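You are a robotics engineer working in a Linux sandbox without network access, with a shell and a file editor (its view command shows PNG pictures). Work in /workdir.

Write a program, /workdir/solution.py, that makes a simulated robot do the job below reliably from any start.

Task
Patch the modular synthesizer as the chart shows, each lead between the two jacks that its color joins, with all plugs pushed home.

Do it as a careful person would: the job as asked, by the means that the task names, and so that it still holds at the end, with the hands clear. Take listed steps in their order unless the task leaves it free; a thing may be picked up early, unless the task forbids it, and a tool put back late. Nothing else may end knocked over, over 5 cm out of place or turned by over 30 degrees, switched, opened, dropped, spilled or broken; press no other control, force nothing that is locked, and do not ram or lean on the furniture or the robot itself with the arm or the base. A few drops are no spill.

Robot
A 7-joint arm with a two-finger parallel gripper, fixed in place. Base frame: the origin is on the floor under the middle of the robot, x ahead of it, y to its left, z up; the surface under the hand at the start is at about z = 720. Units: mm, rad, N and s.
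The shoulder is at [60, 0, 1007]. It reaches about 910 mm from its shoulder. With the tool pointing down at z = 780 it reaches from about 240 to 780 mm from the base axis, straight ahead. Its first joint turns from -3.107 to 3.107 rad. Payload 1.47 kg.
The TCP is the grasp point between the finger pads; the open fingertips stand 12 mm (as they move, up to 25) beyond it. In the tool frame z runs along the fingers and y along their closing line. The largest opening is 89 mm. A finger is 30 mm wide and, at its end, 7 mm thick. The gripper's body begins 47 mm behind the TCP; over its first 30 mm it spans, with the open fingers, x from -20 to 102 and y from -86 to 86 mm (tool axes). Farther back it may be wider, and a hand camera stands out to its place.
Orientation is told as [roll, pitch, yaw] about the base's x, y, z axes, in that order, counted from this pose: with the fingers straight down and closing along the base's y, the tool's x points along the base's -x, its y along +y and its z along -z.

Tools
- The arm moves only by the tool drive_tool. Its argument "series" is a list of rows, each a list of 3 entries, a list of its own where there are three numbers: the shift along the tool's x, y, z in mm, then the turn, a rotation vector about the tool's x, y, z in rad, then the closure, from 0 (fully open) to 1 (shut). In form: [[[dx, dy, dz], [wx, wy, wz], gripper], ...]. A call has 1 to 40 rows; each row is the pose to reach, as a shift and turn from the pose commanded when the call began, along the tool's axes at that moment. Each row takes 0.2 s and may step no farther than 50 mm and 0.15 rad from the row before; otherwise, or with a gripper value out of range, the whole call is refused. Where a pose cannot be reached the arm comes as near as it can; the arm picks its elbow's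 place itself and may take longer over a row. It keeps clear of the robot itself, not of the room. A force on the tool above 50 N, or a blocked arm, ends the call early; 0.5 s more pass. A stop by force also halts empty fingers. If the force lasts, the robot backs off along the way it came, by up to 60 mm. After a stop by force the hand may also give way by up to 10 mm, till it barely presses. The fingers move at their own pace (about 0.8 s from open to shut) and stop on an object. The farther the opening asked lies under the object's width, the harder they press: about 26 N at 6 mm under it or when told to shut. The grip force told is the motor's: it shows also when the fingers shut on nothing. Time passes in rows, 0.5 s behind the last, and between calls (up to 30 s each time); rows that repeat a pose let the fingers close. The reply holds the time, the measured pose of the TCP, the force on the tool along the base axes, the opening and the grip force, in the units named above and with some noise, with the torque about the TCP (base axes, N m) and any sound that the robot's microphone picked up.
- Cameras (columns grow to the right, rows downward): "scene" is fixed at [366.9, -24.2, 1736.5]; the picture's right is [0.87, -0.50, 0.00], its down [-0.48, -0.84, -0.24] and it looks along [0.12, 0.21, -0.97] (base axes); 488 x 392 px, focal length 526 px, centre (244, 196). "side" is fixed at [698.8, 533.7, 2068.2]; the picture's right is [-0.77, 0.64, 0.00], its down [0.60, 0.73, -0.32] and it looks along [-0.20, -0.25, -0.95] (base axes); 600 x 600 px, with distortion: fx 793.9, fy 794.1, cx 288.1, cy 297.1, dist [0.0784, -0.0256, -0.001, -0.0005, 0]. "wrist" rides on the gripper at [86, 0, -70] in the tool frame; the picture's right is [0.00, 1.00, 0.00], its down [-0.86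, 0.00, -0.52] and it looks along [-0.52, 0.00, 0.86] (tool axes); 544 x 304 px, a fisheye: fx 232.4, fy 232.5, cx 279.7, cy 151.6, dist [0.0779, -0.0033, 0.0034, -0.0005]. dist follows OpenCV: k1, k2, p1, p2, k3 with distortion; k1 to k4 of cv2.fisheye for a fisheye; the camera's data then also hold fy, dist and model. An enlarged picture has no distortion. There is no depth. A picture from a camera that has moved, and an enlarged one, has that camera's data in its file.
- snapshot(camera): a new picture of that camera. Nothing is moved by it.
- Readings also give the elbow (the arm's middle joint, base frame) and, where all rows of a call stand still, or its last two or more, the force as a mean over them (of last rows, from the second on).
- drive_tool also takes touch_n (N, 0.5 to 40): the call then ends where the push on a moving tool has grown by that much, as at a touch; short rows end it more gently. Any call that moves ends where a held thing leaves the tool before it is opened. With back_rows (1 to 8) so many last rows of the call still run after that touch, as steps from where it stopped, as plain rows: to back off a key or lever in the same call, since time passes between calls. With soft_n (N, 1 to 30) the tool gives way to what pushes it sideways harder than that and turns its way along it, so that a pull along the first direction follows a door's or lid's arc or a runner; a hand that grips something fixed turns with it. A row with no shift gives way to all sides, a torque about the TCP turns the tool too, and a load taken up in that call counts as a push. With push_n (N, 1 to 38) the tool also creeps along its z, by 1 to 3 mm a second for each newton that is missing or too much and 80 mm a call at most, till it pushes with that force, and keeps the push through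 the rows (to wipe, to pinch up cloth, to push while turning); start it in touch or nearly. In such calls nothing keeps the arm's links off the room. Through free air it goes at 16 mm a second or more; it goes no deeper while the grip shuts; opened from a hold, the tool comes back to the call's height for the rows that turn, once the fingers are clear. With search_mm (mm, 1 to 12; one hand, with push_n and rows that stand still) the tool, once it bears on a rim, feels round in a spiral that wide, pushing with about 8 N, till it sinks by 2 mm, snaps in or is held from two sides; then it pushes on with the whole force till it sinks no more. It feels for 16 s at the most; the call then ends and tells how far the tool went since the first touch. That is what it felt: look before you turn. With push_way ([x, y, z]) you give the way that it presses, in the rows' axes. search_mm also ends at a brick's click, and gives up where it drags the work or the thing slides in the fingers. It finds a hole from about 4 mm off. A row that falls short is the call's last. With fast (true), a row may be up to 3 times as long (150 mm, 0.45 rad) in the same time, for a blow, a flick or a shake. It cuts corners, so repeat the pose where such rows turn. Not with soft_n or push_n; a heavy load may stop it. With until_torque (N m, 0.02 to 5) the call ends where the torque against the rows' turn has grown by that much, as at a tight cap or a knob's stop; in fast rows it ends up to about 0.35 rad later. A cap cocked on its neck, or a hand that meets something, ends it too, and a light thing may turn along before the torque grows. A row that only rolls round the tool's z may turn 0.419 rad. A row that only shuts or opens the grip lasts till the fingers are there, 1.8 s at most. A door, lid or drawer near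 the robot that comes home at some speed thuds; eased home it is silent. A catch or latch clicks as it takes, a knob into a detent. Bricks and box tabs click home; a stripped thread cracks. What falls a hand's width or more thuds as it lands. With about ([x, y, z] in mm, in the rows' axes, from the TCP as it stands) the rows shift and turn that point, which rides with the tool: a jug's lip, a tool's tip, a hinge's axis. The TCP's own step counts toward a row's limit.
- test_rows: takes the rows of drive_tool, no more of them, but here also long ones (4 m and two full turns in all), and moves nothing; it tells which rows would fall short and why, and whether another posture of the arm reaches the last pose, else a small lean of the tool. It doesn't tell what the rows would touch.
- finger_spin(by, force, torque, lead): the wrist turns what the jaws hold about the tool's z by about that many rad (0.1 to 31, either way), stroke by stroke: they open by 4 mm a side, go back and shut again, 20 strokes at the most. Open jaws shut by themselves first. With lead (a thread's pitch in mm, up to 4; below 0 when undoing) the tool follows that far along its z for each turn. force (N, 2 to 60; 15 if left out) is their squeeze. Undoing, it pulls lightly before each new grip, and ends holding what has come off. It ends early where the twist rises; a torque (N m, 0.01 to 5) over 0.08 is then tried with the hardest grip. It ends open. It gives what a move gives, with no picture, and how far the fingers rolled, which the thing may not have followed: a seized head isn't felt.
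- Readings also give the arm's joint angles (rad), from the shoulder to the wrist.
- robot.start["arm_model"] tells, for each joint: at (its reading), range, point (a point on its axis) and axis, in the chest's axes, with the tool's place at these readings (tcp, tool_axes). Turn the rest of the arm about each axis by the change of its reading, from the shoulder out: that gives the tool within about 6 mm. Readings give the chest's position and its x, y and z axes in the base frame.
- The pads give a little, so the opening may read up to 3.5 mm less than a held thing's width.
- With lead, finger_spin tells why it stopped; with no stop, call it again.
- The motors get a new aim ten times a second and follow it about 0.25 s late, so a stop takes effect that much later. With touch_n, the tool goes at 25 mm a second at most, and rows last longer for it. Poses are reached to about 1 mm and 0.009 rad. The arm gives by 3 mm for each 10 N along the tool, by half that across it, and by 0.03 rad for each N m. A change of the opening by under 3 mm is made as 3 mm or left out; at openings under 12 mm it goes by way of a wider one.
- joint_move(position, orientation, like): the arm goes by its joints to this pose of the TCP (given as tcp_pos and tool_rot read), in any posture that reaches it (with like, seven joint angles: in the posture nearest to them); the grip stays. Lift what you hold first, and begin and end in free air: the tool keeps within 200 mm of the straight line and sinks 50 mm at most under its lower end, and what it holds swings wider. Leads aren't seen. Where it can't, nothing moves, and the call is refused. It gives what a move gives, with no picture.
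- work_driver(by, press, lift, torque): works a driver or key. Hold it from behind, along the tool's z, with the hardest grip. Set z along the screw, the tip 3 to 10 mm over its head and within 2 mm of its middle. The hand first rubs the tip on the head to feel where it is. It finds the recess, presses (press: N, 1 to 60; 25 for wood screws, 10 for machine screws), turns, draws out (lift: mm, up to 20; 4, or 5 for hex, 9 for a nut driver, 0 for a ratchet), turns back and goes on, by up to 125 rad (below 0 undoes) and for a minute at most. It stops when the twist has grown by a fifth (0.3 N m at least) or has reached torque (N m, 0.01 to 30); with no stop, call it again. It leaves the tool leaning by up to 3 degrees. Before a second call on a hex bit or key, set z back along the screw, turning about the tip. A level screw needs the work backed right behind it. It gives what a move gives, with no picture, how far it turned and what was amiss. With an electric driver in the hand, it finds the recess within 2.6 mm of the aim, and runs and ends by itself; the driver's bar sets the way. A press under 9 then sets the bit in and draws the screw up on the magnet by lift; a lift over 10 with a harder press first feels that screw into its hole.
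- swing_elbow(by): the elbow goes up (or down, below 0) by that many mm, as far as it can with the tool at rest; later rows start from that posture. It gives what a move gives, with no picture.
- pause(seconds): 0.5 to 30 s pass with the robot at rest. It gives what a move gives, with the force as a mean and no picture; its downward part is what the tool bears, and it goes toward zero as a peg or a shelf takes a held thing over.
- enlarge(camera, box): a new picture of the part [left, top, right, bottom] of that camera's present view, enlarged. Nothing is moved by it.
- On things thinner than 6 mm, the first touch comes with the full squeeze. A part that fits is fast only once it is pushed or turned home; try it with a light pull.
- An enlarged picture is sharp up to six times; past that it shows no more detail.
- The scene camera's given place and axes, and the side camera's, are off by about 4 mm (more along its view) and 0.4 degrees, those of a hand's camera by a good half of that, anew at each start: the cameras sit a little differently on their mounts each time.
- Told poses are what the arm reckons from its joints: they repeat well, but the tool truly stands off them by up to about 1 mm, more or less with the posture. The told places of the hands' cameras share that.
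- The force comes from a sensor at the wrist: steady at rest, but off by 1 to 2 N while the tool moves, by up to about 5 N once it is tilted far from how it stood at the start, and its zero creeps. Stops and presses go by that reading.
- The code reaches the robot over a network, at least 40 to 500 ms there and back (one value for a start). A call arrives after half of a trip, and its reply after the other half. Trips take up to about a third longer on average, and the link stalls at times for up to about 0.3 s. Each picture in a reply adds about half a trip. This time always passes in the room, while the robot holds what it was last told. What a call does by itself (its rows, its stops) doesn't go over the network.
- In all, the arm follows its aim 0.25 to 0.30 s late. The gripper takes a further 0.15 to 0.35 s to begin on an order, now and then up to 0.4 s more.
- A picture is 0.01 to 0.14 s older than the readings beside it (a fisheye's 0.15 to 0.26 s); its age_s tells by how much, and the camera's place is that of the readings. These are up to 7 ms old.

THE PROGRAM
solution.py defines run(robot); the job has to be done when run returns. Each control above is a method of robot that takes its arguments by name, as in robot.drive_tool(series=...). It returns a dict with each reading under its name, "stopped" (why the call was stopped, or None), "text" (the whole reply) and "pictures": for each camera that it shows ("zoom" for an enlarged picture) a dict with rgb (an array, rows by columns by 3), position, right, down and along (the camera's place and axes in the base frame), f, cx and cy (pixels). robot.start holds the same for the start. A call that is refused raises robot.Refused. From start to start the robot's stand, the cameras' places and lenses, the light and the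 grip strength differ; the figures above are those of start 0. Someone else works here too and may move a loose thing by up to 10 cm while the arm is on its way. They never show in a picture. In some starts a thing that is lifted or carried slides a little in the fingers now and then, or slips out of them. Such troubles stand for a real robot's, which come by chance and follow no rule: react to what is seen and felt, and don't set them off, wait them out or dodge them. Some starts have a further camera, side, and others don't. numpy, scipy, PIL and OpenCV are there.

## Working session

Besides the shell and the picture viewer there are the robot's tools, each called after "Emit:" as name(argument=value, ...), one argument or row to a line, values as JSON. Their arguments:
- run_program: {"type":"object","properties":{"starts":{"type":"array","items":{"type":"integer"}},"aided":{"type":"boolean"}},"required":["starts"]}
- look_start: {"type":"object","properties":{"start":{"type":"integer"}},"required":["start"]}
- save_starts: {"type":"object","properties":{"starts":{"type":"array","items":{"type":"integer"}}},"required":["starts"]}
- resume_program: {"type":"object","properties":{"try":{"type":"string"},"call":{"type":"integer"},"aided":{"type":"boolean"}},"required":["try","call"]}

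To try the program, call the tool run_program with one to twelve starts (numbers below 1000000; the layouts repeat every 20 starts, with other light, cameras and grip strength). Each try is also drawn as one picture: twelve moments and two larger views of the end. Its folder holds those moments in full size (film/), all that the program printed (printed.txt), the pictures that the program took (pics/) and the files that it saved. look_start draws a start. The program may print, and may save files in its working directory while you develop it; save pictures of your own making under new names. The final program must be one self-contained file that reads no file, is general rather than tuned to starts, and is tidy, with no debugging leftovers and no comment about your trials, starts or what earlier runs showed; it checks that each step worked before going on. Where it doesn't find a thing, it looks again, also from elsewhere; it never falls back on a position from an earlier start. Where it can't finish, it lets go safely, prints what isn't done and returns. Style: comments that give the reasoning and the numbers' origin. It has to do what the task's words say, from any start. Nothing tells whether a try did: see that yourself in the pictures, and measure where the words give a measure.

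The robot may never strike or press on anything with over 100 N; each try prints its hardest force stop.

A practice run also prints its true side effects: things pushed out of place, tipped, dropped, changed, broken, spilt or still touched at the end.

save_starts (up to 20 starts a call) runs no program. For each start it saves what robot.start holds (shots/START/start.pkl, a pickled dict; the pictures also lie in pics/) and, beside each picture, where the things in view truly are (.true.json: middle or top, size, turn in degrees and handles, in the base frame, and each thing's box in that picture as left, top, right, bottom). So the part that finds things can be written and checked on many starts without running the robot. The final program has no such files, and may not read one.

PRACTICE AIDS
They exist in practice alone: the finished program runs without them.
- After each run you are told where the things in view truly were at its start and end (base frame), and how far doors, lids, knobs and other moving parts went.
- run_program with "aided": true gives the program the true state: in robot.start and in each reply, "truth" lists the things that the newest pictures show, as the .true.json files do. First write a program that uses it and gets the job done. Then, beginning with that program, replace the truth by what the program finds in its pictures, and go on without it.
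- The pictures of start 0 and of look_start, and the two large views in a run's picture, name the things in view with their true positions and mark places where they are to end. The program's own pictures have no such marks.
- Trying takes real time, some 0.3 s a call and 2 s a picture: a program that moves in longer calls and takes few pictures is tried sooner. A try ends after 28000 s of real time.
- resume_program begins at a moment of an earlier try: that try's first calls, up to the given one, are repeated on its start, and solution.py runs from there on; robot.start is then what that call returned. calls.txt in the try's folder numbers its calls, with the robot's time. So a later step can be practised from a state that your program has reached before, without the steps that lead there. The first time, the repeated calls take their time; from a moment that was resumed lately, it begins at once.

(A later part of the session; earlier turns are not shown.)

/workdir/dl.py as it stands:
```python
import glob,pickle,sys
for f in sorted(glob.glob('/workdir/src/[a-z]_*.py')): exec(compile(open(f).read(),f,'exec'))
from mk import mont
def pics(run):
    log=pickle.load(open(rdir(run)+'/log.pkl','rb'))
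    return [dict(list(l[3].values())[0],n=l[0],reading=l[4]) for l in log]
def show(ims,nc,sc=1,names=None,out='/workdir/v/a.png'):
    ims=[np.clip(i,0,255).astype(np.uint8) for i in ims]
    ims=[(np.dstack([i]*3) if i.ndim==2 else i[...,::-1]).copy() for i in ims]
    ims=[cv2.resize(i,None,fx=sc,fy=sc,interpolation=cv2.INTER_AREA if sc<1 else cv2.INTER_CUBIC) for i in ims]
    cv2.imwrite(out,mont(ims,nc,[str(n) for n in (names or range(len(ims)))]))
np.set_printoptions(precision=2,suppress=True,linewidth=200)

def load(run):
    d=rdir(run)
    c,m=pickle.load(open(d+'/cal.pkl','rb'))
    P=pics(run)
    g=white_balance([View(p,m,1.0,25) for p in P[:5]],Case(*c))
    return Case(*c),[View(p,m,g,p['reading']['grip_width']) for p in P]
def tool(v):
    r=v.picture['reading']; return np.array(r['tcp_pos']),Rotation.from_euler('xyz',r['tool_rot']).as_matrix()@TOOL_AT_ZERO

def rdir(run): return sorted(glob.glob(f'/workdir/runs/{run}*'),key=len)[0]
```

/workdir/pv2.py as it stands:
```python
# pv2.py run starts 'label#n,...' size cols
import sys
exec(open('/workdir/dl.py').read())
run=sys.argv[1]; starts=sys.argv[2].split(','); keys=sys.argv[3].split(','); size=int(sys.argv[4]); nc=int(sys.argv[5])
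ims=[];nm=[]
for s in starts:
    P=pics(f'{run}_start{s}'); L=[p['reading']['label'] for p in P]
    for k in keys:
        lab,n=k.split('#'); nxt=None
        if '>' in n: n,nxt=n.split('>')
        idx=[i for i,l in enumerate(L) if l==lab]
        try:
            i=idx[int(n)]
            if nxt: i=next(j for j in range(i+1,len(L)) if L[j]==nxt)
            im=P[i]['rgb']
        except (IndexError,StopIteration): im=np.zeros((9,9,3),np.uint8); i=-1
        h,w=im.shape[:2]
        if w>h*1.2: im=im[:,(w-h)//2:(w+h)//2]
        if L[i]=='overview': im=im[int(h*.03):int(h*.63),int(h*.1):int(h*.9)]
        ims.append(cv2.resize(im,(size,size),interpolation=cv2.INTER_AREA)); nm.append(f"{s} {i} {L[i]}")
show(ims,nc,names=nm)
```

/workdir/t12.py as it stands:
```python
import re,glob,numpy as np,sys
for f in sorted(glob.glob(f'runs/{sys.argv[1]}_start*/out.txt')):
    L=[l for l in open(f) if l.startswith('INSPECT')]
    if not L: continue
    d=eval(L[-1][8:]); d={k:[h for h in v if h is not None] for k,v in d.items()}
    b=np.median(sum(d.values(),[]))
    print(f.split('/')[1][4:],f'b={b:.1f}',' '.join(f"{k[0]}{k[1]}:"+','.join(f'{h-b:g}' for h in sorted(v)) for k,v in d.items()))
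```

Emit:
run_program(
  starts=[32,33,34,35,36,37,38,39,40,41,42,43],
)

```text
start 32: the program ran to its end; ended at 1216 s after 535 calls; force stops 0; side effects: none; picture: runs/049_start32/film.png
truly, at the start (base frame, mm): red patch lead middle [303.0, 699.0, 732.0]; red patch plug middle [190.0, 618.0, 737.0], turned -45.0 degrees; red patch plug middle [222.0, 586.0, 737.0], turned -45.0 degrees; yellow patch lead middle [770.0, 232.0, 732.0]; yellow patch plug middle [657.0, 151.0, 737.0], turned -45.0 degrees; yellow patch plug middle [688.0, 119.0, 737.0], turned -45.0 degrees; green patch lead middle [370.0, 632.0, 732.0]; green patch plug middle [257.0, 551.0, 737.0], turned -45.0 degrees; green patch plug middle [289.0, 519.0, 737.0], turned -45.0 degrees; blue patch lead middle [702.0, 299.0, 732.0]; blue patch plug middle [589.0, 218.0, 737.0], turned -45.0 degrees; blue patch plug middle [621.0, 186.0, 737.0], turned -45.0 degrees; white patch lead middle [451.0, 333.0, 732.0]; white patch plug middle [338.0, 414.0, 737.0], turned -145.0 degrees; white patch plug middle [370.0, 446.0, 737.0], turned 62.0 degrees
truly, at the end (base frame, mm): red patch lead middle [455.0, 591.0, 802.0]; red patch plug middle [450.0, 543.0, 786.0], turned -120.0 degrees; red patch plug middle [491.0, 502.0, 786.0], turned -48.0 degrees; yellow patch lead middle [501.0, 547.0, 821.0]; yellow patch plug middle [532.0, 461.0, 786.0], turned -12.0 degrees; yellow patch plug middle [416.0, 509.0, 786.0], turned 26.0 degrees; green patch lead middle [517.0, 524.0, 825.0]; green patch plug middle [457.0, 468.0, 786.0], turned -49.0 degrees; green patch plug middle [573.0, 420.0, 786.0], turned -57.0 degrees; blue patch lead middle [598.0, 419.0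, 824.0]; blue patch plug middle [498.0, 427.0, 786.0], turned -15.0 degrees; blue patch plug middle [580.0, 345.0, 786.0], turned -4.0 degrees; white patch lead middle [575.0, 457.0, 814.0]; white patch plug middle [614.0, 379.0, 786.0], turned -133.0 degrees; white patch plug middle [539.0, 386.0, 786.0], turned 47.0 degrees; modular synthesizer case middle [524.0, 453.0, 759.0], turned -45.0 degrees

start 33: the program ran to its end; ended at 1334 s after 522 calls; force stops 0; side effects: none; picture: runs/049_start33/film.png
truly, at the start (base frame, mm): red patch lead middle [232.0, 557.0, 732.0]; red patch plug middle [119.0, 476.0, 737.0], turned -45.0 degrees; red patch plug middle [151.0, 444.0, 737.0], turned -45.0 degrees; yellow patch lead middle [699.0, 91.0, 732.0]; yellow patch plug middle [586.0, 9.0, 737.0], turned -45.0 degrees; yellow patch plug middle [618.0, -22.0, 737.0], turned -45.0 degrees; green patch lead middle [299.0, 490.0, 732.0]; green patch plug middle [186.0, 409.0, 737.0], turned -45.0 degrees; green patch plug middle [218.0, 377.0, 737.0], turned -45.0 degrees; blue patch lead middle [631.0, 158.0, 732.0]; blue patch plug middle [519.0, 77.0, 737.0], turned -45.0 degrees; blue patch plug middle [550.0, 45.0, 737.0], turned -45.0 degrees; white patch lead middle [380.0, 192.0, 732.0]; white patch plug middle [267.0, 273.0, 737.0], turned -145.0 degrees; white patch plug middle [299.0, 304.0, 737.0], turned 62.0 degrees; modular synthesizer case middle [453.0, 311.0, 759.0], turned -45.0 degrees
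truly, at the end (base frame, mm): red patch lead middle [419.0, 441.0, 794.0]; red patch plug middle [379.0, 402.0, 786.0], turned -122.0 degrees; red patch plug middle [420.0, 361.0, 786.0], turned -76.0 degrees; yellow patch lead middle [435.0, 405.0, 816.0]; yellow patch plug middle [461.0, 320.0, 786.0], turned -19.0 degrees; yellow patch plug middle [346.0, 368.0, 786.0], turned 20.0 degrees; green patch lead middle [453.0, 385.0, 825.0]; green patch plug middle [386.0, 327.0, 786.0], turned -40.0 degrees; green patch plug middle [502.0, 279.0, 786.0], turned -83.0 degrees; blue patch lead middle [531.0, 272.0, 827.0]; blue patch plug middle [428.0, 286.0, 786.0], turned -43.0 degrees; blue patch plug middle [509.0, 204.0, 786.0], turned 1.0 degrees; white patch lead middle [495.0, 292.0, 818.0]; white patch plug middle [543.0, 238.0, 786.0], turned -162.0 degrees; white patch plug middle [469.0, 245.0, 786.0], turned 45.0 degrees; modular synthesizer case middle [453.0, 312.0, 759.0], turned -45.0 degrees

start 34: the program ran to its end; ended at 1207 s after 529 calls; force stops 0; side effects: none; picture: runs/049_start34/film.png
truly, at the start (base frame, mm): red patch lead middle [338.0, 522.0, 732.0]; red patch plug middle [225.0, 441.0, 737.0], turned -45.0 degrees; red patch plug middle [257.0, 409.0, 737.0], turned -45.0 degrees; yellow patch lead middle [805.0, 55.0, 732.0]; yellow patch plug middle [692.0, -26.0, 737.0], turned -45.0 degrees; yellow patch plug middle [724.0, -58.0, 737.0], turned -45.0 degrees; green patch lead middle [406.0, 455.0, 732.0]; green patch plug middle [292.0, 374.0, 737.0], turned -45.0 degrees; green patch plug middle [324.0, 342.0, 737.0], turned -45.0 degrees; blue patch lead middle [737.0, 122.0, 732.0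]; blue patch plug middle [625.0, 41.0, 737.0], turned -45.0 degrees; blue patch plug middle [656.0, 10.0, 737.0], turned -45.0 degrees; white patch lead middle [486.0, 156.0, 732.0]; white patch plug middle [373.0, 237.0, 737.0], turned -145.0 degrees; white patch plug middle [405.0, 269.0, 737.0], turned 62.0 degrees
truly, at the end (base frame, mm): red patch lead middle [524.0, 405.0, 798.0]; red patch plug middle [486.0, 366.0, 786.0], turned -132.0 degrees; red patch plug middle [527.0, 326.0, 786.0], turned -83.0 degrees; yellow patch lead middle [538.0, 371.0, 820.0]; yellow patch plug middle [568.0, 285.0, 786.0], turned -47.0 degrees; yellow patch plug middle [452.0, 333.0, 786.0], turned 19.0 degrees; green patch lead middle [559.0, 352.0, 823.0]; green patch plug middle [493.0, 292.0, 786.0], turned -49.0 degrees; green patch plug middle [609.0, 244.0, 786.0], turned -77.0 degrees; blue patch lead middle [635.0, 235.0, 825.0]; blue patch plug middle [534.0, 251.0, 786.0], turned -36.0 degrees; blue patch plug middle [615.0, 168.0, 786.0], turned 1.0 degrees; white patch lead middle [619.0, 279.0, 811.0]; white patch plug middle [650.0, 202.0, 786.0], turned -143.0 degrees; white patch plug middle [575.0, 210.0, 786.0], turned 34.0 degrees; modular synthesizer case middle [559.0, 276.0, 759.0], turned -45.0 degrees

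start 35: the program ran to its end; ended at 1260 s after 529 calls; force stops 0; side effects: none; picture: runs/049_start35/film.png
truly, at the start (base frame, mm): red patch lead middle [303.0, 628.0, 732.0]; red patch plug middle [190.0, 547.0, 737.0], turned -45.0 degrees; red patch plug middle [222.0, 515.0, 737.0], turned -45.0 degrees; yellow patch lead middle [770.0, 161.0, 732.0]; yellow patch plug middle [657.0, 80.0, 737.0], turned -45.0 degrees; yellow patch plug middle [688.0, 48.0, 737.0], turned -45.0 degrees; green patch lead middle [370.0, 561.0, 732.0]; green patch plug middle [257.0, 480.0, 737.0], turned -45.0 degrees; green patch plug middle [289.0, 448.0, 737.0], turned -45.0 degrees; blue patch lead middle [702.0, 228.0, 732.0]; blue patch plug middle [589.0, 147.0, 737.0], turned -45.0 degrees; blue patch plug middle [621.0, 116.0, 737.0], turned -45.0 degrees; white patch lead middle [451.0, 262.0, 732.0]; white patch plug middle [338.0, 343.0, 737.0], turned -145.0 degrees; white patch plug middle [370.0, 375.0, 737.0], turned 62.0 degrees; modular synthesizer case middle [523.0, 382.0, 759.0], turned -45.0 degrees
truly, at the end (base frame, mm): red patch lead middle [476.0, 520.0, 798.0]; red patch plug middle [450.0, 473.0, 786.0], turned -120.0 degrees; red patch plug middle [491.0, 432.0, 786.0], turned -73.0 degrees; yellow patch lead middle [504.0, 476.0, 819.0]; yellow patch plug middle [532.0, 391.0, 786.0], turned -37.0 degrees; yellow patch plug middle [416.0, 439.0, 786.0], turned 18.0 degrees; green patch lead middle [522.0, 456.0, 825.0]; green patch plug middle [457.0, 398.0, 786.0], turned -41.0 degrees; green patch plug middle [573.0, 350.0, 786.0], turned -84.0 degrees; blue patch lead middle [600.0, 350.0, 828.0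]; blue patch plug middle [498.0, 357.0, 786.0], turned -28.0 degrees; blue patch plug middle [580.0, 275.0, 786.0], turned 1.0 degrees; white patch lead middle [565.0, 364.0, 818.0]; white patch plug middle [614.0, 309.0, 786.0], turned -162.0 degrees; white patch plug middle [539.0, 316.0, 786.0], turned 50.0 degrees; modular synthesizer case middle [524.0, 382.0, 759.0], turned -45.0 degrees

start 36: the program ran to its end; ended at 1428 s after 640 calls; force stops 0; side effects: none; picture: runs/049_start36/film.png
truly, at the start (base frame, mm): red patch lead middle [338.0, 522.0, 732.0]; red patch plug middle [225.0, 441.0, 737.0], turned -45.0 degrees; red patch plug middle [257.0, 409.0, 737.0], turned -45.0 degrees; yellow patch lead middle [805.0, 56.0, 732.0]; yellow patch plug middle [692.0, -26.0, 737.0], turned -45.0 degrees; yellow patch plug middle [724.0, -58.0, 737.0], turned -45.0 degrees; green patch lead middle [405.0, 455.0, 732.0]; green patch plug middle [292.0, 374.0, 737.0], turned -45.0 degrees; green patch plug middle [324.0, 342.0, 737.0], turned -45.0 degrees; blue patch lead middle [737.0, 123.0, 732.0]; blue patch plug middle [625.0, 41.0, 737.0], turned -45.0 degrees; blue patch plug middle [656.0, 10.0, 737.0], turned -45.0 degrees; white patch lead middle [486.0, 156.0, 732.0]; white patch plug middle [373.0, 237.0, 737.0], turned -145.0 degrees; white patch plug middle [405.0, 269.0, 737.0], turned 62.0 degrees; modular synthesizer case middle [559.0, 276.0, 759.0], turned -45.0 degrees
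truly, at the end (base frame, mm): red patch lead middle [524.0, 406.0, 796.0]; red patch plug middle [486.0, 366.0, 786.0], turned -113.0 degrees; red patch plug middle [527.0, 326.0, 786.0], turned -83.0 degrees; yellow patch lead middle [540.0, 370.0, 818.0]; yellow patch plug middle [568.0, 285.0, 786.0], turned -33.0 degrees; yellow patch plug middle [452.0, 333.0, 786.0], turned 19.0 degrees; green patch lead middle [564.0, 352.0, 821.0]; green patch plug middle [493.0, 292.0, 786.0], turned -32.0 degrees; green patch plug middle [609.0, 244.0, 786.0], turned -86.0 degrees; blue patch lead middle [634.0, 239.0, 828.0]; blue patch plug middle [534.0, 251.0, 786.0], turned -34.0 degrees; blue patch plug middle [616.0, 168.0, 786.0], turned 2.0 degrees; white patch lead middle [570.0, 228.0, 824.0]; white patch plug middle [650.0, 202.0, 786.0], turned -132.0 degrees; white patch plug middle [575.0, 210.0, 786.0], turned 57.0 degrees; modular synthesizer case middle [559.0, 276.0, 759.0], turned -45.0 degrees

start 37: the program ran to its end; ended at 1214 s after 533 calls; force stops 1, the hardest at 50 N; side effects: none; picture: runs/049_start37/film.png
truly, at the start (base frame, mm): red patch lead middle [303.0, 628.0, 732.0]; red patch plug middle [190.0, 547.0, 737.0], turned -45.0 degrees; red patch plug middle [222.0, 515.0, 737.0], turned -45.0 degrees; yellow patch lead middle [770.0, 161.0, 732.0]; yellow patch plug middle [657.0, 80.0, 737.0], turned -45.0 degrees; yellow patch plug middle [688.0, 48.0, 737.0], turned -45.0 degrees; green patch lead middle [370.0, 561.0, 732.0]; green patch plug middle [257.0, 480.0, 737.0], turned -45.0 degrees; green patch plug middle [289.0, 448.0, 737.0], turned -45.0 degrees; blue patch lead middle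 [702.0, 228.0, 732.0]; blue patch plug middle [589.0, 147.0, 737.0], turned -45.0 degrees; blue patch plug middle [621.0, 116.0, 737.0], turned -45.0 degrees; white patch lead middle [451.0, 262.0, 732.0]; white patch plug middle [338.0, 343.0, 737.0], turned -145.0 degrees; white patch plug middle [370.0, 375.0, 737.0], turned 62.0 degrees
truly, at the end (base frame, mm): red patch lead middle [474.0, 521.0, 799.0]; red patch plug middle [450.0, 473.0, 786.0], turned -121.0 degrees; red patch plug middle [491.0, 432.0, 786.0], turned -75.0 degrees; yellow patch lead middle [502.0, 478.0, 818.0]; yellow patch plug middle [532.0, 391.0, 786.0], turned -21.0 degrees; yellow patch plug middle [416.0, 439.0, 786.0], turned 18.0 degrees; green patch lead middle [521.0, 456.0, 824.0]; green patch plug middle [457.0, 398.0, 786.0], turned -39.0 degrees; green patch plug middle [573.0, 350.0, 786.0], turned -85.0 degrees; blue patch lead middle [600.0, 346.0, 823.0]; blue patch plug middle [498.0, 357.0, 786.0], turned -27.0 degrees; blue patch plug middle [580.0, 274.0, 786.0], turned 1.0 degrees; white patch lead middle [530.0, 313.0, 804.0]; white patch plug middle [614.0, 309.0, 786.0], turned -124.0 degrees; white patch plug middle [539.0, 316.0, 786.0], turned 66.0 degrees; modular synthesizer case middle [524.0, 382.0, 759.0], turned -45.0 degrees

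start 38: the program ran to its end; ended at 1269 s after 561 calls; force stops 0; side effects: none; picture: runs/049_start38/film.png
truly, at the start (base frame, mm): red patch lead middle [303.0, 628.0, 732.0]; red patch plug middle [190.0, 547.0, 737.0], turned -45.0 degrees; red patch plug middle [222.0, 515.0, 737.0], turned -45.0 degrees; yellow patch lead middle [770.0, 161.0, 732.0]; yellow patch plug middle [657.0, 80.0, 737.0], turned -45.0 degrees; yellow patch plug middle [688.0, 48.0, 737.0], turned -45.0 degrees; green patch lead middle [370.0, 561.0, 732.0]; green patch plug middle [257.0, 480.0, 737.0], turned -45.0 degrees; green patch plug middle [289.0, 448.0, 737.0], turned -45.0 degrees; blue patch lead middle [702.0, 228.0, 732.0]; blue patch plug middle [589.0, 147.0, 737.0], turned -45.0 degrees; blue patch plug middle [621.0, 116.0, 737.0], turned -45.0 degrees; white patch lead middle [451.0, 262.0, 732.0]; white patch plug middle [338.0, 343.0, 737.0], turned -145.0 degrees; white patch plug middle [370.0, 375.0, 737.0], turned 62.0 degrees
truly, at the end (base frame, mm): red patch lead middle [448.0, 512.0, 794.0]; red patch plug middle [450.0, 473.0, 786.0], turned -120.0 degrees; red patch plug middle [491.0, 432.0, 786.0], turned -58.0 degrees; yellow patch lead middle [499.0, 474.0, 808.0]; yellow patch plug middle [532.0, 391.0, 786.0], turned -21.0 degrees; yellow patch plug middle [416.0, 439.0, 786.0], turned 18.0 degrees; green patch lead middle [521.0, 453.0, 817.0]; green patch plug middle [457.0, 398.0, 786.0], turned -41.0 degrees; green patch plug middle [573.0, 350.0, 786.0], turned -67.0 degrees; blue patch lead middle [599.0, 348.0, 824.0]; blue patch plug middle [499.0, 357.0, 786.0], turned -32.0 degrees; blue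 patch plug middle [580.0, 274.0, 786.0], turned 1.0 degrees; white patch lead middle [581.0, 385.0, 809.0]; white patch plug middle [614.0, 309.0, 786.0], turned -143.0 degrees; white patch plug middle [539.0, 316.0, 786.0], turned 45.0 degrees; modular synthesizer case middle [524.0, 382.0, 759.0], turned -45.0 degrees

start 39: the program ran to its end; ended at 1234 s after 538 calls; force stops 0; side effects: none; picture: runs/049_start39/film.png
truly, at the start (base frame, mm): red patch lead middle [303.0, 628.0, 732.0]; red patch plug middle [190.0, 547.0, 737.0], turned -45.0 degrees; red patch plug middle [222.0, 515.0, 737.0], turned -45.0 degrees; yellow patch lead middle [770.0, 161.0, 732.0]; yellow patch plug middle [657.0, 80.0, 737.0], turned -45.0 degrees; yellow patch plug middle [688.0, 48.0, 737.0], turned -45.0 degrees; green patch lead middle [370.0, 561.0, 732.0]; green patch plug middle [257.0, 480.0, 737.0], turned -45.0 degrees; green patch plug middle [289.0, 448.0, 737.0], turned -45.0 degrees; blue patch lead middle [702.0, 228.0, 732.0]; blue patch plug middle [589.0, 147.0, 737.0], turned -45.0 degrees; blue patch plug middle [621.0, 116.0, 737.0], turned -45.0 degrees; white patch lead middle [451.0, 262.0, 732.0]; white patch plug middle [338.0, 343.0, 737.0], turned -145.0 degrees; white patch plug middle [370.0, 375.0, 737.0], turned 62.0 degrees
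truly, at the end (base frame, mm): red patch lead middle [483.0, 514.0, 795.0]; red patch plug middle [450.0, 473.0, 786.0], turned -124.0 degrees; red patch plug middle [491.0, 432.0, 786.0], turned -69.0 degrees; yellow patch lead middle [502.0, 478.0, 816.0]; yellow patch plug middle [532.0, 391.0, 786.0], turned -20.0 degrees; yellow patch plug middle [417.0, 439.0, 786.0], turned 18.0 degrees; green patch lead middle [522.0, 455.0, 824.0]; green patch plug middle [457.0, 398.0, 786.0], turned -59.0 degrees; green patch plug middle [573.0, 350.0, 786.0], turned -67.0 degrees; blue patch lead middle [601.0, 349.0, 827.0]; blue patch plug middle [499.0, 357.0, 786.0], turned -25.0 degrees; blue patch plug middle [580.0, 274.0, 786.0], turned 1.0 degrees; white patch lead middle [564.0, 363.0, 819.0]; white patch plug middle [614.0, 308.0, 786.0], turned -179.0 degrees; white patch plug middle [539.0, 316.0, 786.0], turned 52.0 degrees; modular synthesizer case middle [524.0, 382.0, 759.0], turned -45.0 degrees

start 40: the program ran to its end; ended at 1133 s after 517 calls; force stops 0; side effects: none; picture: runs/049_start40/film.png
truly, at the start (base frame, mm): red patch lead middle [268.0, 522.0, 732.0]; red patch plug middle [154.0, 441.0, 737.0], turned -45.0 degrees; red patch plug middle [186.0, 409.0, 737.0], turned -45.0 degrees; yellow patch lead middle [734.0, 56.0, 732.0]; yellow patch plug middle [621.0, -26.0, 737.0], turned -45.0 degrees; yellow patch plug middle [653.0, -58.0, 737.0], turned -45.0 degrees; green patch lead middle [335.0, 455.0, 732.0]; green patch plug middle [222.0, 374.0, 737.0], turned -45.0 degrees; green patch plug middle [254.0, 342.0, 737.0], turned -45.0 degrees; blue patch lead middle [667.0, 123.0, 732.0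]; blue patch plug middle [554.0, 41.0, 737.0], turned -45.0 degrees; blue patch plug middle [586.0, 10.0, 737.0], turned -45.0 degrees; white patch lead middle [415.0, 156.0, 732.0]; white patch plug middle [302.0, 237.0, 737.0], turned -145.0 degrees; white patch plug middle [334.0, 269.0, 737.0], turned 62.0 degrees; modular synthesizer case middle [488.0, 276.0, 759.0], turned -45.0 degrees
truly, at the end (base frame, mm): red patch lead middle [448.0, 408.0, 795.0]; red patch plug middle [415.0, 367.0, 786.0], turned -123.0 degrees; red patch plug middle [456.0, 326.0, 786.0], turned -74.0 degrees; yellow patch lead middle [471.0, 369.0, 817.0]; yellow patch plug middle [497.0, 285.0, 786.0], turned -47.0 degrees; yellow patch plug middle [381.0, 333.0, 786.0], turned 20.0 degrees; green patch lead middle [489.0, 351.0, 826.0]; green patch plug middle [422.0, 292.0, 786.0], turned -59.0 degrees; green patch plug middle [538.0, 244.0, 786.0], turned -68.0 degrees; blue patch lead middle [554.0, 200.0, 832.0]; blue patch plug middle [463.0, 251.0, 786.0], turned -53.0 degrees; blue patch plug middle [545.0, 169.0, 786.0], turned 1.0 degrees; white patch lead middle [531.0, 252.0, 820.0]; white patch plug middle [579.0, 203.0, 786.0], turned -162.0 degrees; white patch plug middle [504.0, 210.0, 786.0], turned 34.0 degrees; modular synthesizer case middle [488.0, 276.0, 759.0], turned -45.0 degrees

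start 41: the program ran to its end; ended at 1202 s after 525 calls; force stops 0; side effects: none; picture: runs/049_start41/film.png
truly, at the start (base frame, mm): red patch lead middle [197.0, 663.0, 732.0]; red patch plug middle [84.0, 582.0, 737.0], turned -45.0 degrees; red patch plug middle [116.0, 550.0, 737.0], turned -45.0 degrees; yellow patch lead middle [664.0, 197.0, 732.0]; yellow patch plug middle [551.0, 115.0, 737.0], turned -45.0 degrees; yellow patch plug middle [582.0, 84.0, 737.0], turned -45.0 degrees; green patch lead middle [264.0, 596.0, 732.0]; green patch plug middle [151.0, 515.0, 737.0], turned -45.0 degrees; green patch plug middle [183.0, 483.0, 737.0], turned -45.0 degrees; blue patch lead middle [596.0, 264.0, 732.0]; blue patch plug middle [483.0, 183.0, 737.0], turned -45.0 degrees; blue patch plug middle [515.0, 151.0, 737.0], turned -45.0 degrees; white patch lead middle [345.0, 298.0, 732.0]; white patch plug middle [232.0, 379.0, 737.0], turned -145.0 degrees; white patch plug middle [263.0, 410.0, 737.0], turned 62.0 degrees; modular synthesizer case middle [417.0, 417.0, 759.0], turned -45.0 degrees
truly, at the end (base frame, mm): red patch lead middle [348.0, 549.0, 796.0]; red patch plug middle [344.0, 508.0, 786.0], turned -110.0 degrees; red patch plug middle [385.0, 467.0, 786.0], turned -63.0 degrees; yellow patch lead middle [396.0, 512.0, 814.0]; yellow patch plug middle [426.0, 426.0, 786.0], turned -10.0 degrees; yellow patch plug middle [310.0, 474.0, 786.0], turned 29.0 degrees; green patch lead middle [412.0, 489.0, 824.0]; green patch plug middle [351.0, 433.0, 786.0], turned -21.0 degrees; green patch plug middle [467.0, 385.0, 786.0], turned -74.0 degrees; blue patch lead middle [493.0, 388.0, 830.0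]; blue patch plug middle [392.0, 392.0, 786.0], turned -33.0 degrees; blue patch plug middle [474.0, 310.0, 787.0], turned 11.0 degrees; white patch lead middle [456.0, 397.0, 819.0]; white patch plug middle [508.0, 344.0, 786.0], turned -171.0 degrees; white patch plug middle [433.0, 351.0, 786.0], turned 44.0 degrees; modular synthesizer case middle [418.0, 417.0, 759.0], turned -45.0 degrees

start 42: the program ran to its end; ended at 1237 s after 567 calls; force stops 0; side effects: none; picture: runs/049_start42/film.png
truly, at the start (base frame, mm): red patch lead middle [303.0, 699.0, 732.0]; red patch plug middle [190.0, 618.0, 737.0], turned -45.0 degrees; red patch plug middle [222.0, 586.0, 737.0], turned -45.0 degrees; yellow patch lead middle [770.0, 232.0, 732.0]; yellow patch plug middle [657.0, 151.0, 737.0], turned -45.0 degrees; yellow patch plug middle [688.0, 119.0, 737.0], turned -45.0 degrees; green patch lead middle [370.0, 632.0, 732.0]; green patch plug middle [257.0, 551.0, 737.0], turned -45.0 degrees; green patch plug middle [289.0, 519.0, 737.0], turned -45.0 degrees; blue patch lead middle [702.0, 299.0, 732.0]; blue patch plug middle [589.0, 218.0, 737.0], turned -45.0 degrees; blue patch plug middle [621.0, 186.0, 737.0], turned -45.0 degrees; white patch lead middle [451.0, 333.0, 732.0]; white patch plug middle [338.0, 414.0, 737.0], turned -145.0 degrees; white patch plug middle [370.0, 446.0, 737.0], turned 62.0 degrees
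truly, at the end (base frame, mm): red patch lead middle [484.0, 585.0, 795.0]; red patch plug middle [450.0, 543.0, 786.0], turned -123.0 degrees; red patch plug middle [491.0, 502.0, 786.0], turned -49.0 degrees; yellow patch lead middle [493.0, 552.0, 828.0]; yellow patch plug middle [532.0, 461.0, 786.0], turned -11.0 degrees; yellow patch plug middle [416.0, 509.0, 786.0], turned 26.0 degrees; green patch lead middle [524.0, 526.0, 830.0]; green patch plug middle [457.0, 468.0, 786.0], turned -50.0 degrees; green patch plug middle [573.0, 420.0, 786.0], turned -57.0 degrees; blue patch lead middle [598.0, 425.0, 830.0]; blue patch plug middle [498.0, 427.0, 786.0], turned -16.0 degrees; blue patch plug middle [580.0, 345.0, 786.0], turned 11.0 degrees; white patch lead middle [577.0, 456.0, 814.0]; white patch plug middle [614.0, 379.0, 786.0], turned -135.0 degrees; white patch plug middle [539.0, 386.0, 786.0], turned 44.0 degrees; modular synthesizer case middle [524.0, 453.0, 759.0], turned -45.0 degrees

start 43: the program ran to its end; ended at 1242 s after 521 calls; force stops 0; side effects: none; picture: runs/049_start43/film.png
truly, at the start (base frame, mm): red patch lead middle [232.0, 557.0, 732.0]; red patch plug middle [119.0, 476.0, 737.0], turned -45.0 degrees; red patch plug middle [151.0, 444.0, 737.0], turned -45.0 degrees; yellow patch lead middle [699.0, 91.0, 732.0]; yellow patch plug middle [586.0, 9.0, 737.0], turned -45.0 degrees; yellow patch plug middle [618.0, -22.0, 737.0], turned -45.0 degrees; green patch lead middle [300.0, 490.0, 732.0]; green patch plug middle [186.0, 409.0, 737.0], turned -45.0 degrees; green patch plug middle [218.0, 377.0, 737.0], turned -45.0 degrees; blue patch lead middle [631.0, 158.0, 732.0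]; blue patch plug middle [519.0, 77.0, 737.0], turned -45.0 degrees; blue patch plug middle [550.0, 45.0, 737.0], turned -45.0 degrees; white patch lead middle [380.0, 191.0, 732.0]; white patch plug middle [267.0, 273.0, 737.0], turned -145.0 degrees; white patch plug middle [299.0, 304.0, 737.0], turned 62.0 degrees; modular synthesizer case middle [453.0, 311.0, 759.0], turned -45.0 degrees
truly, at the end (base frame, mm): red patch lead middle [421.0, 440.0, 793.0]; red patch plug middle [380.0, 402.0, 786.0], turned -122.0 degrees; red patch plug middle [421.0, 361.0, 786.0], turned -76.0 degrees; yellow patch lead middle [433.0, 404.0, 812.0]; yellow patch plug middle [462.0, 320.0, 786.0], turned -19.0 degrees; yellow patch plug middle [346.0, 368.0, 786.0], turned 21.0 degrees; green patch lead middle [462.0, 385.0, 823.0]; green patch plug middle [387.0, 327.0, 786.0], turned -59.0 degrees; green patch plug middle [503.0, 279.0, 786.0], turned -75.0 degrees; blue patch lead middle [530.0, 279.0, 829.0]; blue patch plug middle [428.0, 286.0, 786.0], turned -28.0 degrees; blue patch plug middle [509.0, 204.0, 786.0], turned 1.0 degrees; white patch lead middle [496.0, 292.0, 817.0]; white patch plug middle [544.0, 238.0, 786.0], turned -161.0 degrees; white patch plug middle [469.0, 245.0, 786.0], turned 42.0 degrees; modular synthesizer case middle [453.0, 311.0, 759.0], turned -45.0 degrees
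```

```bash
cd /workdir && rm -rf src_049 && cp -r src src_049 && for s in $(seq 32 43); do echo -n "$s: "; grep -hE "^=====|^Trying|^Not|^All|WIPE|RELEAN|HOOKED|^search|push 38|stopped.*50|Error|set down" runs/049_start$s/out.txt | cut -c1-110 | awk '/^=====/{t=$2 $3 $4; next} {printf "[%s] %s | ", t, $0}'; echo; done; python3 t12.py 049; cat runs/049_start37/printed.txt | head; grep -n -E "stopped" runs/049_start37/out.txt | grep -v "changed by" | cut -c1-330
```

```text
32: [blue(4,0)] All ten plugs are home. | 
33: [blue(4,0)] All ten plugs are home. | 
34: [blue(4,0)] All ten plugs are home. | 
35: [blue(4,0)] All ten plugs are home. | 
36: [yellow(0,0)] Trying again: a move was stopped in row 1: the force on the tool changed by as much as was asked. | [white(3,0)] push 38 0.3  | [white(3,0)] Trying again: the white plug did not snap into jack (3, 0). | [white(3,0)] push 38 2.2  | [white(3,0)] Trying again: the white plug did not snap into jack (3, 0). | [blue(2,0)] WIPE -150 23 | [blue(2,0)] RELEAN 5 | [blue(2,0)] push 38 -0.5 snap | [blue(4,0)] All ten plugs are home. | 
37: [white(3,0)]    #363 shift n=11 {'push_n': 38, 'soft_n': 1, 'push_way': [0.581035160537305, -0.0016277558281539983, 0.81387 | [white(3,0)] push 38 -1.3 snap | [blue(2,0)] WIPE 150 23 | [blue(4,0)] All ten plugs are home. | 
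38: [blue(4,0)] All ten plugs are home. | 
39: [white(4,1)] search [ -3.3  -1.2 -17.8] | [blue(4,0)] All ten plugs are home. | 
40: [blue(4,0)] All ten plugs are home. | 
41: [blue(4,0)] All ten plugs are home. | 
42: [white(4,1)] search [-7.6 -1.2 -8.5] | [white(4,1)] RELEAN 12 | [white(4,1)] RELEAN 4 | [white(4,1)] RELEAN -14 | [white(4,1)] search [ -4.9  -1.6 -10.5] | [white(4,1)] RELEAN 9 | [blue(4,0)] All ten plugs are home. | 
43: [blue(4,0)] All ten plugs are home. | 
start32 b=0.2 11:-0.25,0.25,0.75 01:-0.75,-0.25,-0.25 21:-0.25,-0.25,0.75 00:-0.75,0.25 31:-0.25,0.25,0.25,1.75 10:-0.75,-0.75,0.25,5.25 30:-0.75,0.25,0.25,0.25 41:-0.25,0.25,0.25 20:-0.75,-0.25,0.25,1.75 40:-1.25,-0.25
start33 b=0.0 11:-0.5,0,0.5 01:-0.5,0 21:-0.5,-0.5,0,1 00:0,0 31:-0.5,0.5 10:-0.5,-0.5,0,0.5 30:0,0.5,0.5 41:-0.5,0 20:0,0,0,0 40:-0.5,-0.5
start34 b=0.5 11:0,0,0.5 01:-0.5,-0.5 21:0,0 00:-0.5,-0.5,0.5,0.5 31:-0.5,0,0 10:-0.5,-0.5,0,0.5 30:-1,0,0,0.5 41:0,0.5,0.5 20:-0.5,0,0,0.5 40:-0.5,-0.5
start35 b=0.0 11:-0.5,0,0 01:0,0 21:-0.5,-0.5 00:0,0 31:-0.5,-0.5,0 10:-0.5,-0.5,-0.5,0.5 30:0,0,0.5 41:0,0 20:-0.5,0,0,0 40:-0.5,-0.5
start36 b=-0.5 11:0,0.5,0.5 01:-1,0 21:-0.5,0 00:0,0,0.5,1 31:1,1.5 10:-0.5,0,0.5,1 30:-0.5,0,1.5 41:0,0.5,0.5 20:0,0,0.5 40:-0.5,0,0
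start37 b=0.0 11:0,0.5,0.5 01:0,0 21:-0.5,0,1.5 00:0,0 31:0,0 10:-0.5,0,0,1 30:0,0,0 41:0,0.5 20:0.5,0.5 40:-1,-0.5
start38 b=0.0 11:-0.5,0,0 01:-0.5 21:0,0 00:-0.5,0 31:0,0,0.5 10:-0.5,-0.5,0,0.5 30:0,0.5,0.5 41:0,0 20:-0.5,-0.5,0,0.5 40:-0.5,0,0.5
start39 b=0.5 11:-2,0,0 01:0,0 21:-1.5,-1.5 00:0,0 31:-1.5,-1,0.5 10:-1.5,-1,0,0 30:-1,0.5,0.5 41:-1,0 20:-1.5,-1,0,0.5 40:-1.5,-0.5
start40 b=0.0 11:-0.5,-0.5,0 01:-0.5,0 21:-0.5,-0.5,0,0 00:-0.5,0,0.5 31:0,0,1 10:-1,-0.5,0,0.5 30:-0.5,-0.5,0,0.5 41:0 20:-0.5,0,0,0.5 40:-1,0
start41 b=0.0 11:0,0,0.5 01:0 21:0,0 00:0,0.5 31:-0.5,0,0.5,1 10:-0.5,-0.5,0.5,1 30:-1,0,0.5,0.5 41:0,0 20:-1,0,0.5,1 40:0,0.5
start42 b=0.0 11:0,0,3 01:-0.5,0 21:0,1,1 00:-0.5,0.5 31:0,0,2.5 10:-1,-0.5,0.5,7 30:-0.5,0.5,0.5,1 41:0,0.5 20:0,0,1,1.5 40:-0.5,-0.5
start43 b=0.0 11:-1,0,0.5 01:0,0 21:-1,0 00:0,1 31:-0.5,0,0 10:-0.5,-0.5,0,0.5 30:0,0.5,0.5 41:0,0.5 20:-0.5,-0.5,0.5,0.5 40:-0.5,-0.5
484:   #363 shift n=11 {'push_n': 38, 'soft_n': 1, 'push_way': [0.581035160537305, -0.0016277558281539983, 0.8138768289061631]} t=831.8 p=[ 61.8 -58.1  48.8] F=[-0.7 -0.2 30.7] w=7.5 q=[0.4 0.3 0.2 2.2 1.3 0.1 1.5] snap stopped in row 3: the force on the tool passed its limit at 50 N (the 
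```

```bash
cd /workdir && python3 pv2.py 049 32,33,34,35,36,37,38,39,40,41,42,43 'home white#1>overview,overview#-1' 330 6
```

```text
(no output)
```

View /workdir/v/a.png

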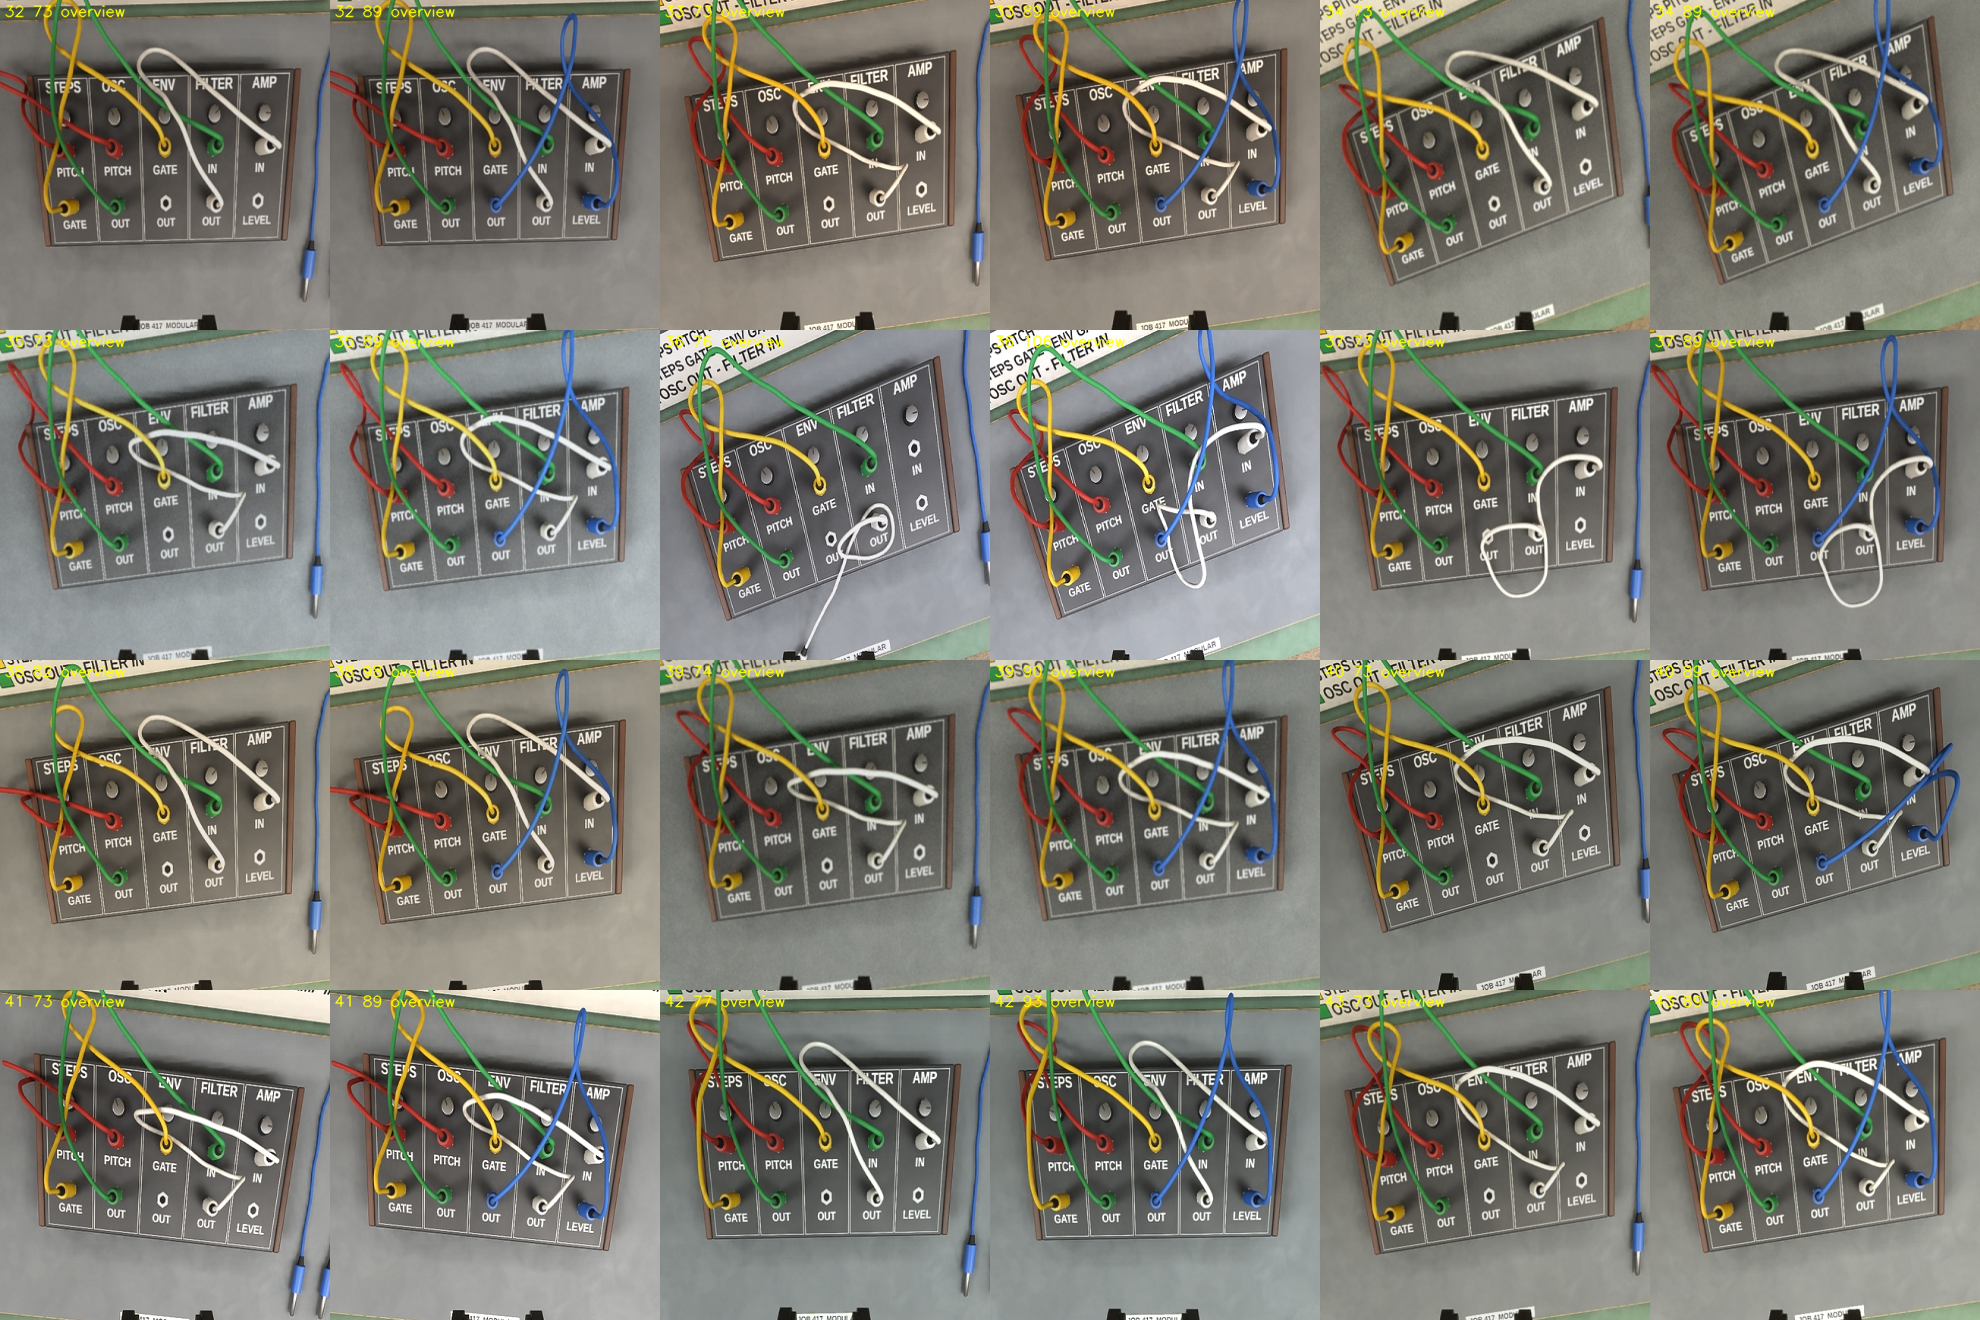

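```bash
cd /workdir && python3 pv2.py 049 32,33,36,37 'above white#0,above white#0>look_at_held,home white#0,home white#0>overview' 330 4; grep -n -A32 "^===== white (3, 0)" runs/049_start37/out.txt | grep -E "move|yaw" | cut -c1-130; grep -B12 -A10 "^Trying again: a move" runs/049_start36/out.txt | cut -c1-150; grep -A75 "^===== white (4, 1)" runs/049_start42/out.txt | grep -E "^seen|^touch|^deep|^search|^case|RELEAN|^miss" | tr '\n' '|'
```

```text
454-yaw -80
   #205 drive n=10 {'touch_n': 4} t=473.2 p=[-113.8  -41.4   72.6] F=[ 0.5 -0.2 -0.6] w=13.6 q=[ 0.7  0.1 -0.   2.4  0.7  0.3  2.1]  
   #206 enlarge pic39 look_at_held
seen (0.4,14.3) 27.3
   #207 drive n=3 {'touch_n': 8} t=475.1 p=[-114.1  -41.6   56.9] F=[ 0.7  0.  -0.8] w=13.6 q=[0.7 0.2 0.  2.4 0.9 0.2 1.9]  
   #208 shift n=22 {'touch_n': 3} t=478.4 p=[-115.   -41.3   46.2] F=[ 0.6  0.3 -0.8] w=13.6 q=[0.7 0.2 0.1 2.4 1.  0.2 1.8]  stopped in row 13: the f
touch [-0.9 -0.7 -2.7]
   #209 shift n=6 {'push_n': 6, 'soft_n': 1, 'push_way': [0.4600042633205407, 0.0026637461239528704, 0.8879127109032248]} t=480.3 p=[-115.3  -41.3   3
   #210 shift n=9 {'push_n': 8, 'soft_n': 1, 'push_way': [0.46177917554148284, 0.0, 0.8869949227792842]} t=482.9 p=[-115.5  -41.7   30.2] F=[-0.8 -0.6
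deep [ -1.1  -1.3 -18.6]
   #211 shift n=5 {'push_n': 2, 'soft_n': 1, 'push_way': [0.46797677575091523, 0.004418685407066747, 0.8837297169254016]} t=484.6 p=[-115.5  -41.7   3
   #212 shift n=3  t=486.3 p=[-116.4  -43.    28.8] F=[ 1.  -0.2  0.1] w=25.6 q=[0.7 0.2 0.1 2.4 1.1 0.2 1.7]  
   #213 drive n=5 {'touch_n': 6} t=487.4 p=[-116.3  -43.1   28.9] F=[ 0.8 -0.7 -0.4] w=25.2 q=[0.7 0.2 0.1 2.4 1.1 0.2 1.7]  stopped in row 1: the for
Trying again: a move was stopped in row 1: the force on the tool changed by as much as was asked.
   #214 shift n=3  t=488.7 p=[-116.4  -43.1   28.9] F=[ 1.  -0.9 -0.3] w=25.2 q=[0.7 0.2 0.1 2.4 1.1 0.2 1.7]  
   #215 drive n=14 {'touch_n': 3} t=494.4 p=[-116.2  -43.5  149.7] F=[ 0.9 -0.3 -0.5] w=25.2 q=[ 0.7 -0.1 -0.   2.4  0.5  0.4  2.2]  
   #216 drive n=3  t=495.8 p=[-115.9  -43.7  200.2] F=[ 1.  -0.2 -0.6] w=25.2 q=[ 0.7 -0.1 -0.   2.3  0.4  0.6  2.3]  
   #217 tidy_posture n=0  t=499.3 p=[   0.3 -119.5  220.4] F=[ 0.9  0.  -0.6] w=25.2 q=[ 0.6 -0.1 -0.2  2.  -0.   1.2  0. ]  
   #218 test None
   #219 drive n=6  t=501.4 p=[-19.  -72.8 249.7] F=[ 1.   0.  -0.3] w=25.2 q=[ 0.6 -0.1 -0.1  2.1 -0.   0.9  0. ]  
   #220 enlarge pic40 look
case moved [-0.8  0.5] -0.1
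   #221 test None
   #222 drive n=20  t=507.1 p=[ 13.3 -91.6 227.9] F=[ 1.  -0.2 -0.5] w=25.2 q=[ 0.5 -0.1 -0.2  2.   0.3  1.1  1.8]  
miss [-3.  -4.6  5.5] [  7.    2.4 -12.6]|miss [-0.6 -0.2 -6.2] [ 7.1  0.6 -4. ]|seen (0.4,13.4) 25.6|case [ 0.7 -0.2]|seen (-0.1,15.7) 22.4|touch [-0.4  0.6 -0.2]|search [-7.6 -1.2 -8.5]|deep [-7.6 -1.3 -8.7]|deep [-7.6 -1.3 -8.7]|RELEAN 12|deep [-2.  -1.6 -9.6]|deep [ -2.2  -1.4 -10.3]|RELEAN 4|deep [ -1.7  -1.2 -10.3]|deep [ -1.8  -1.2 -10.3]|RELEAN -14|deep [ -5.2  -1.3 -11.5]|deep [ -5.1  -1.2 -12.5]|case [ 0.3 -0.2]|
```

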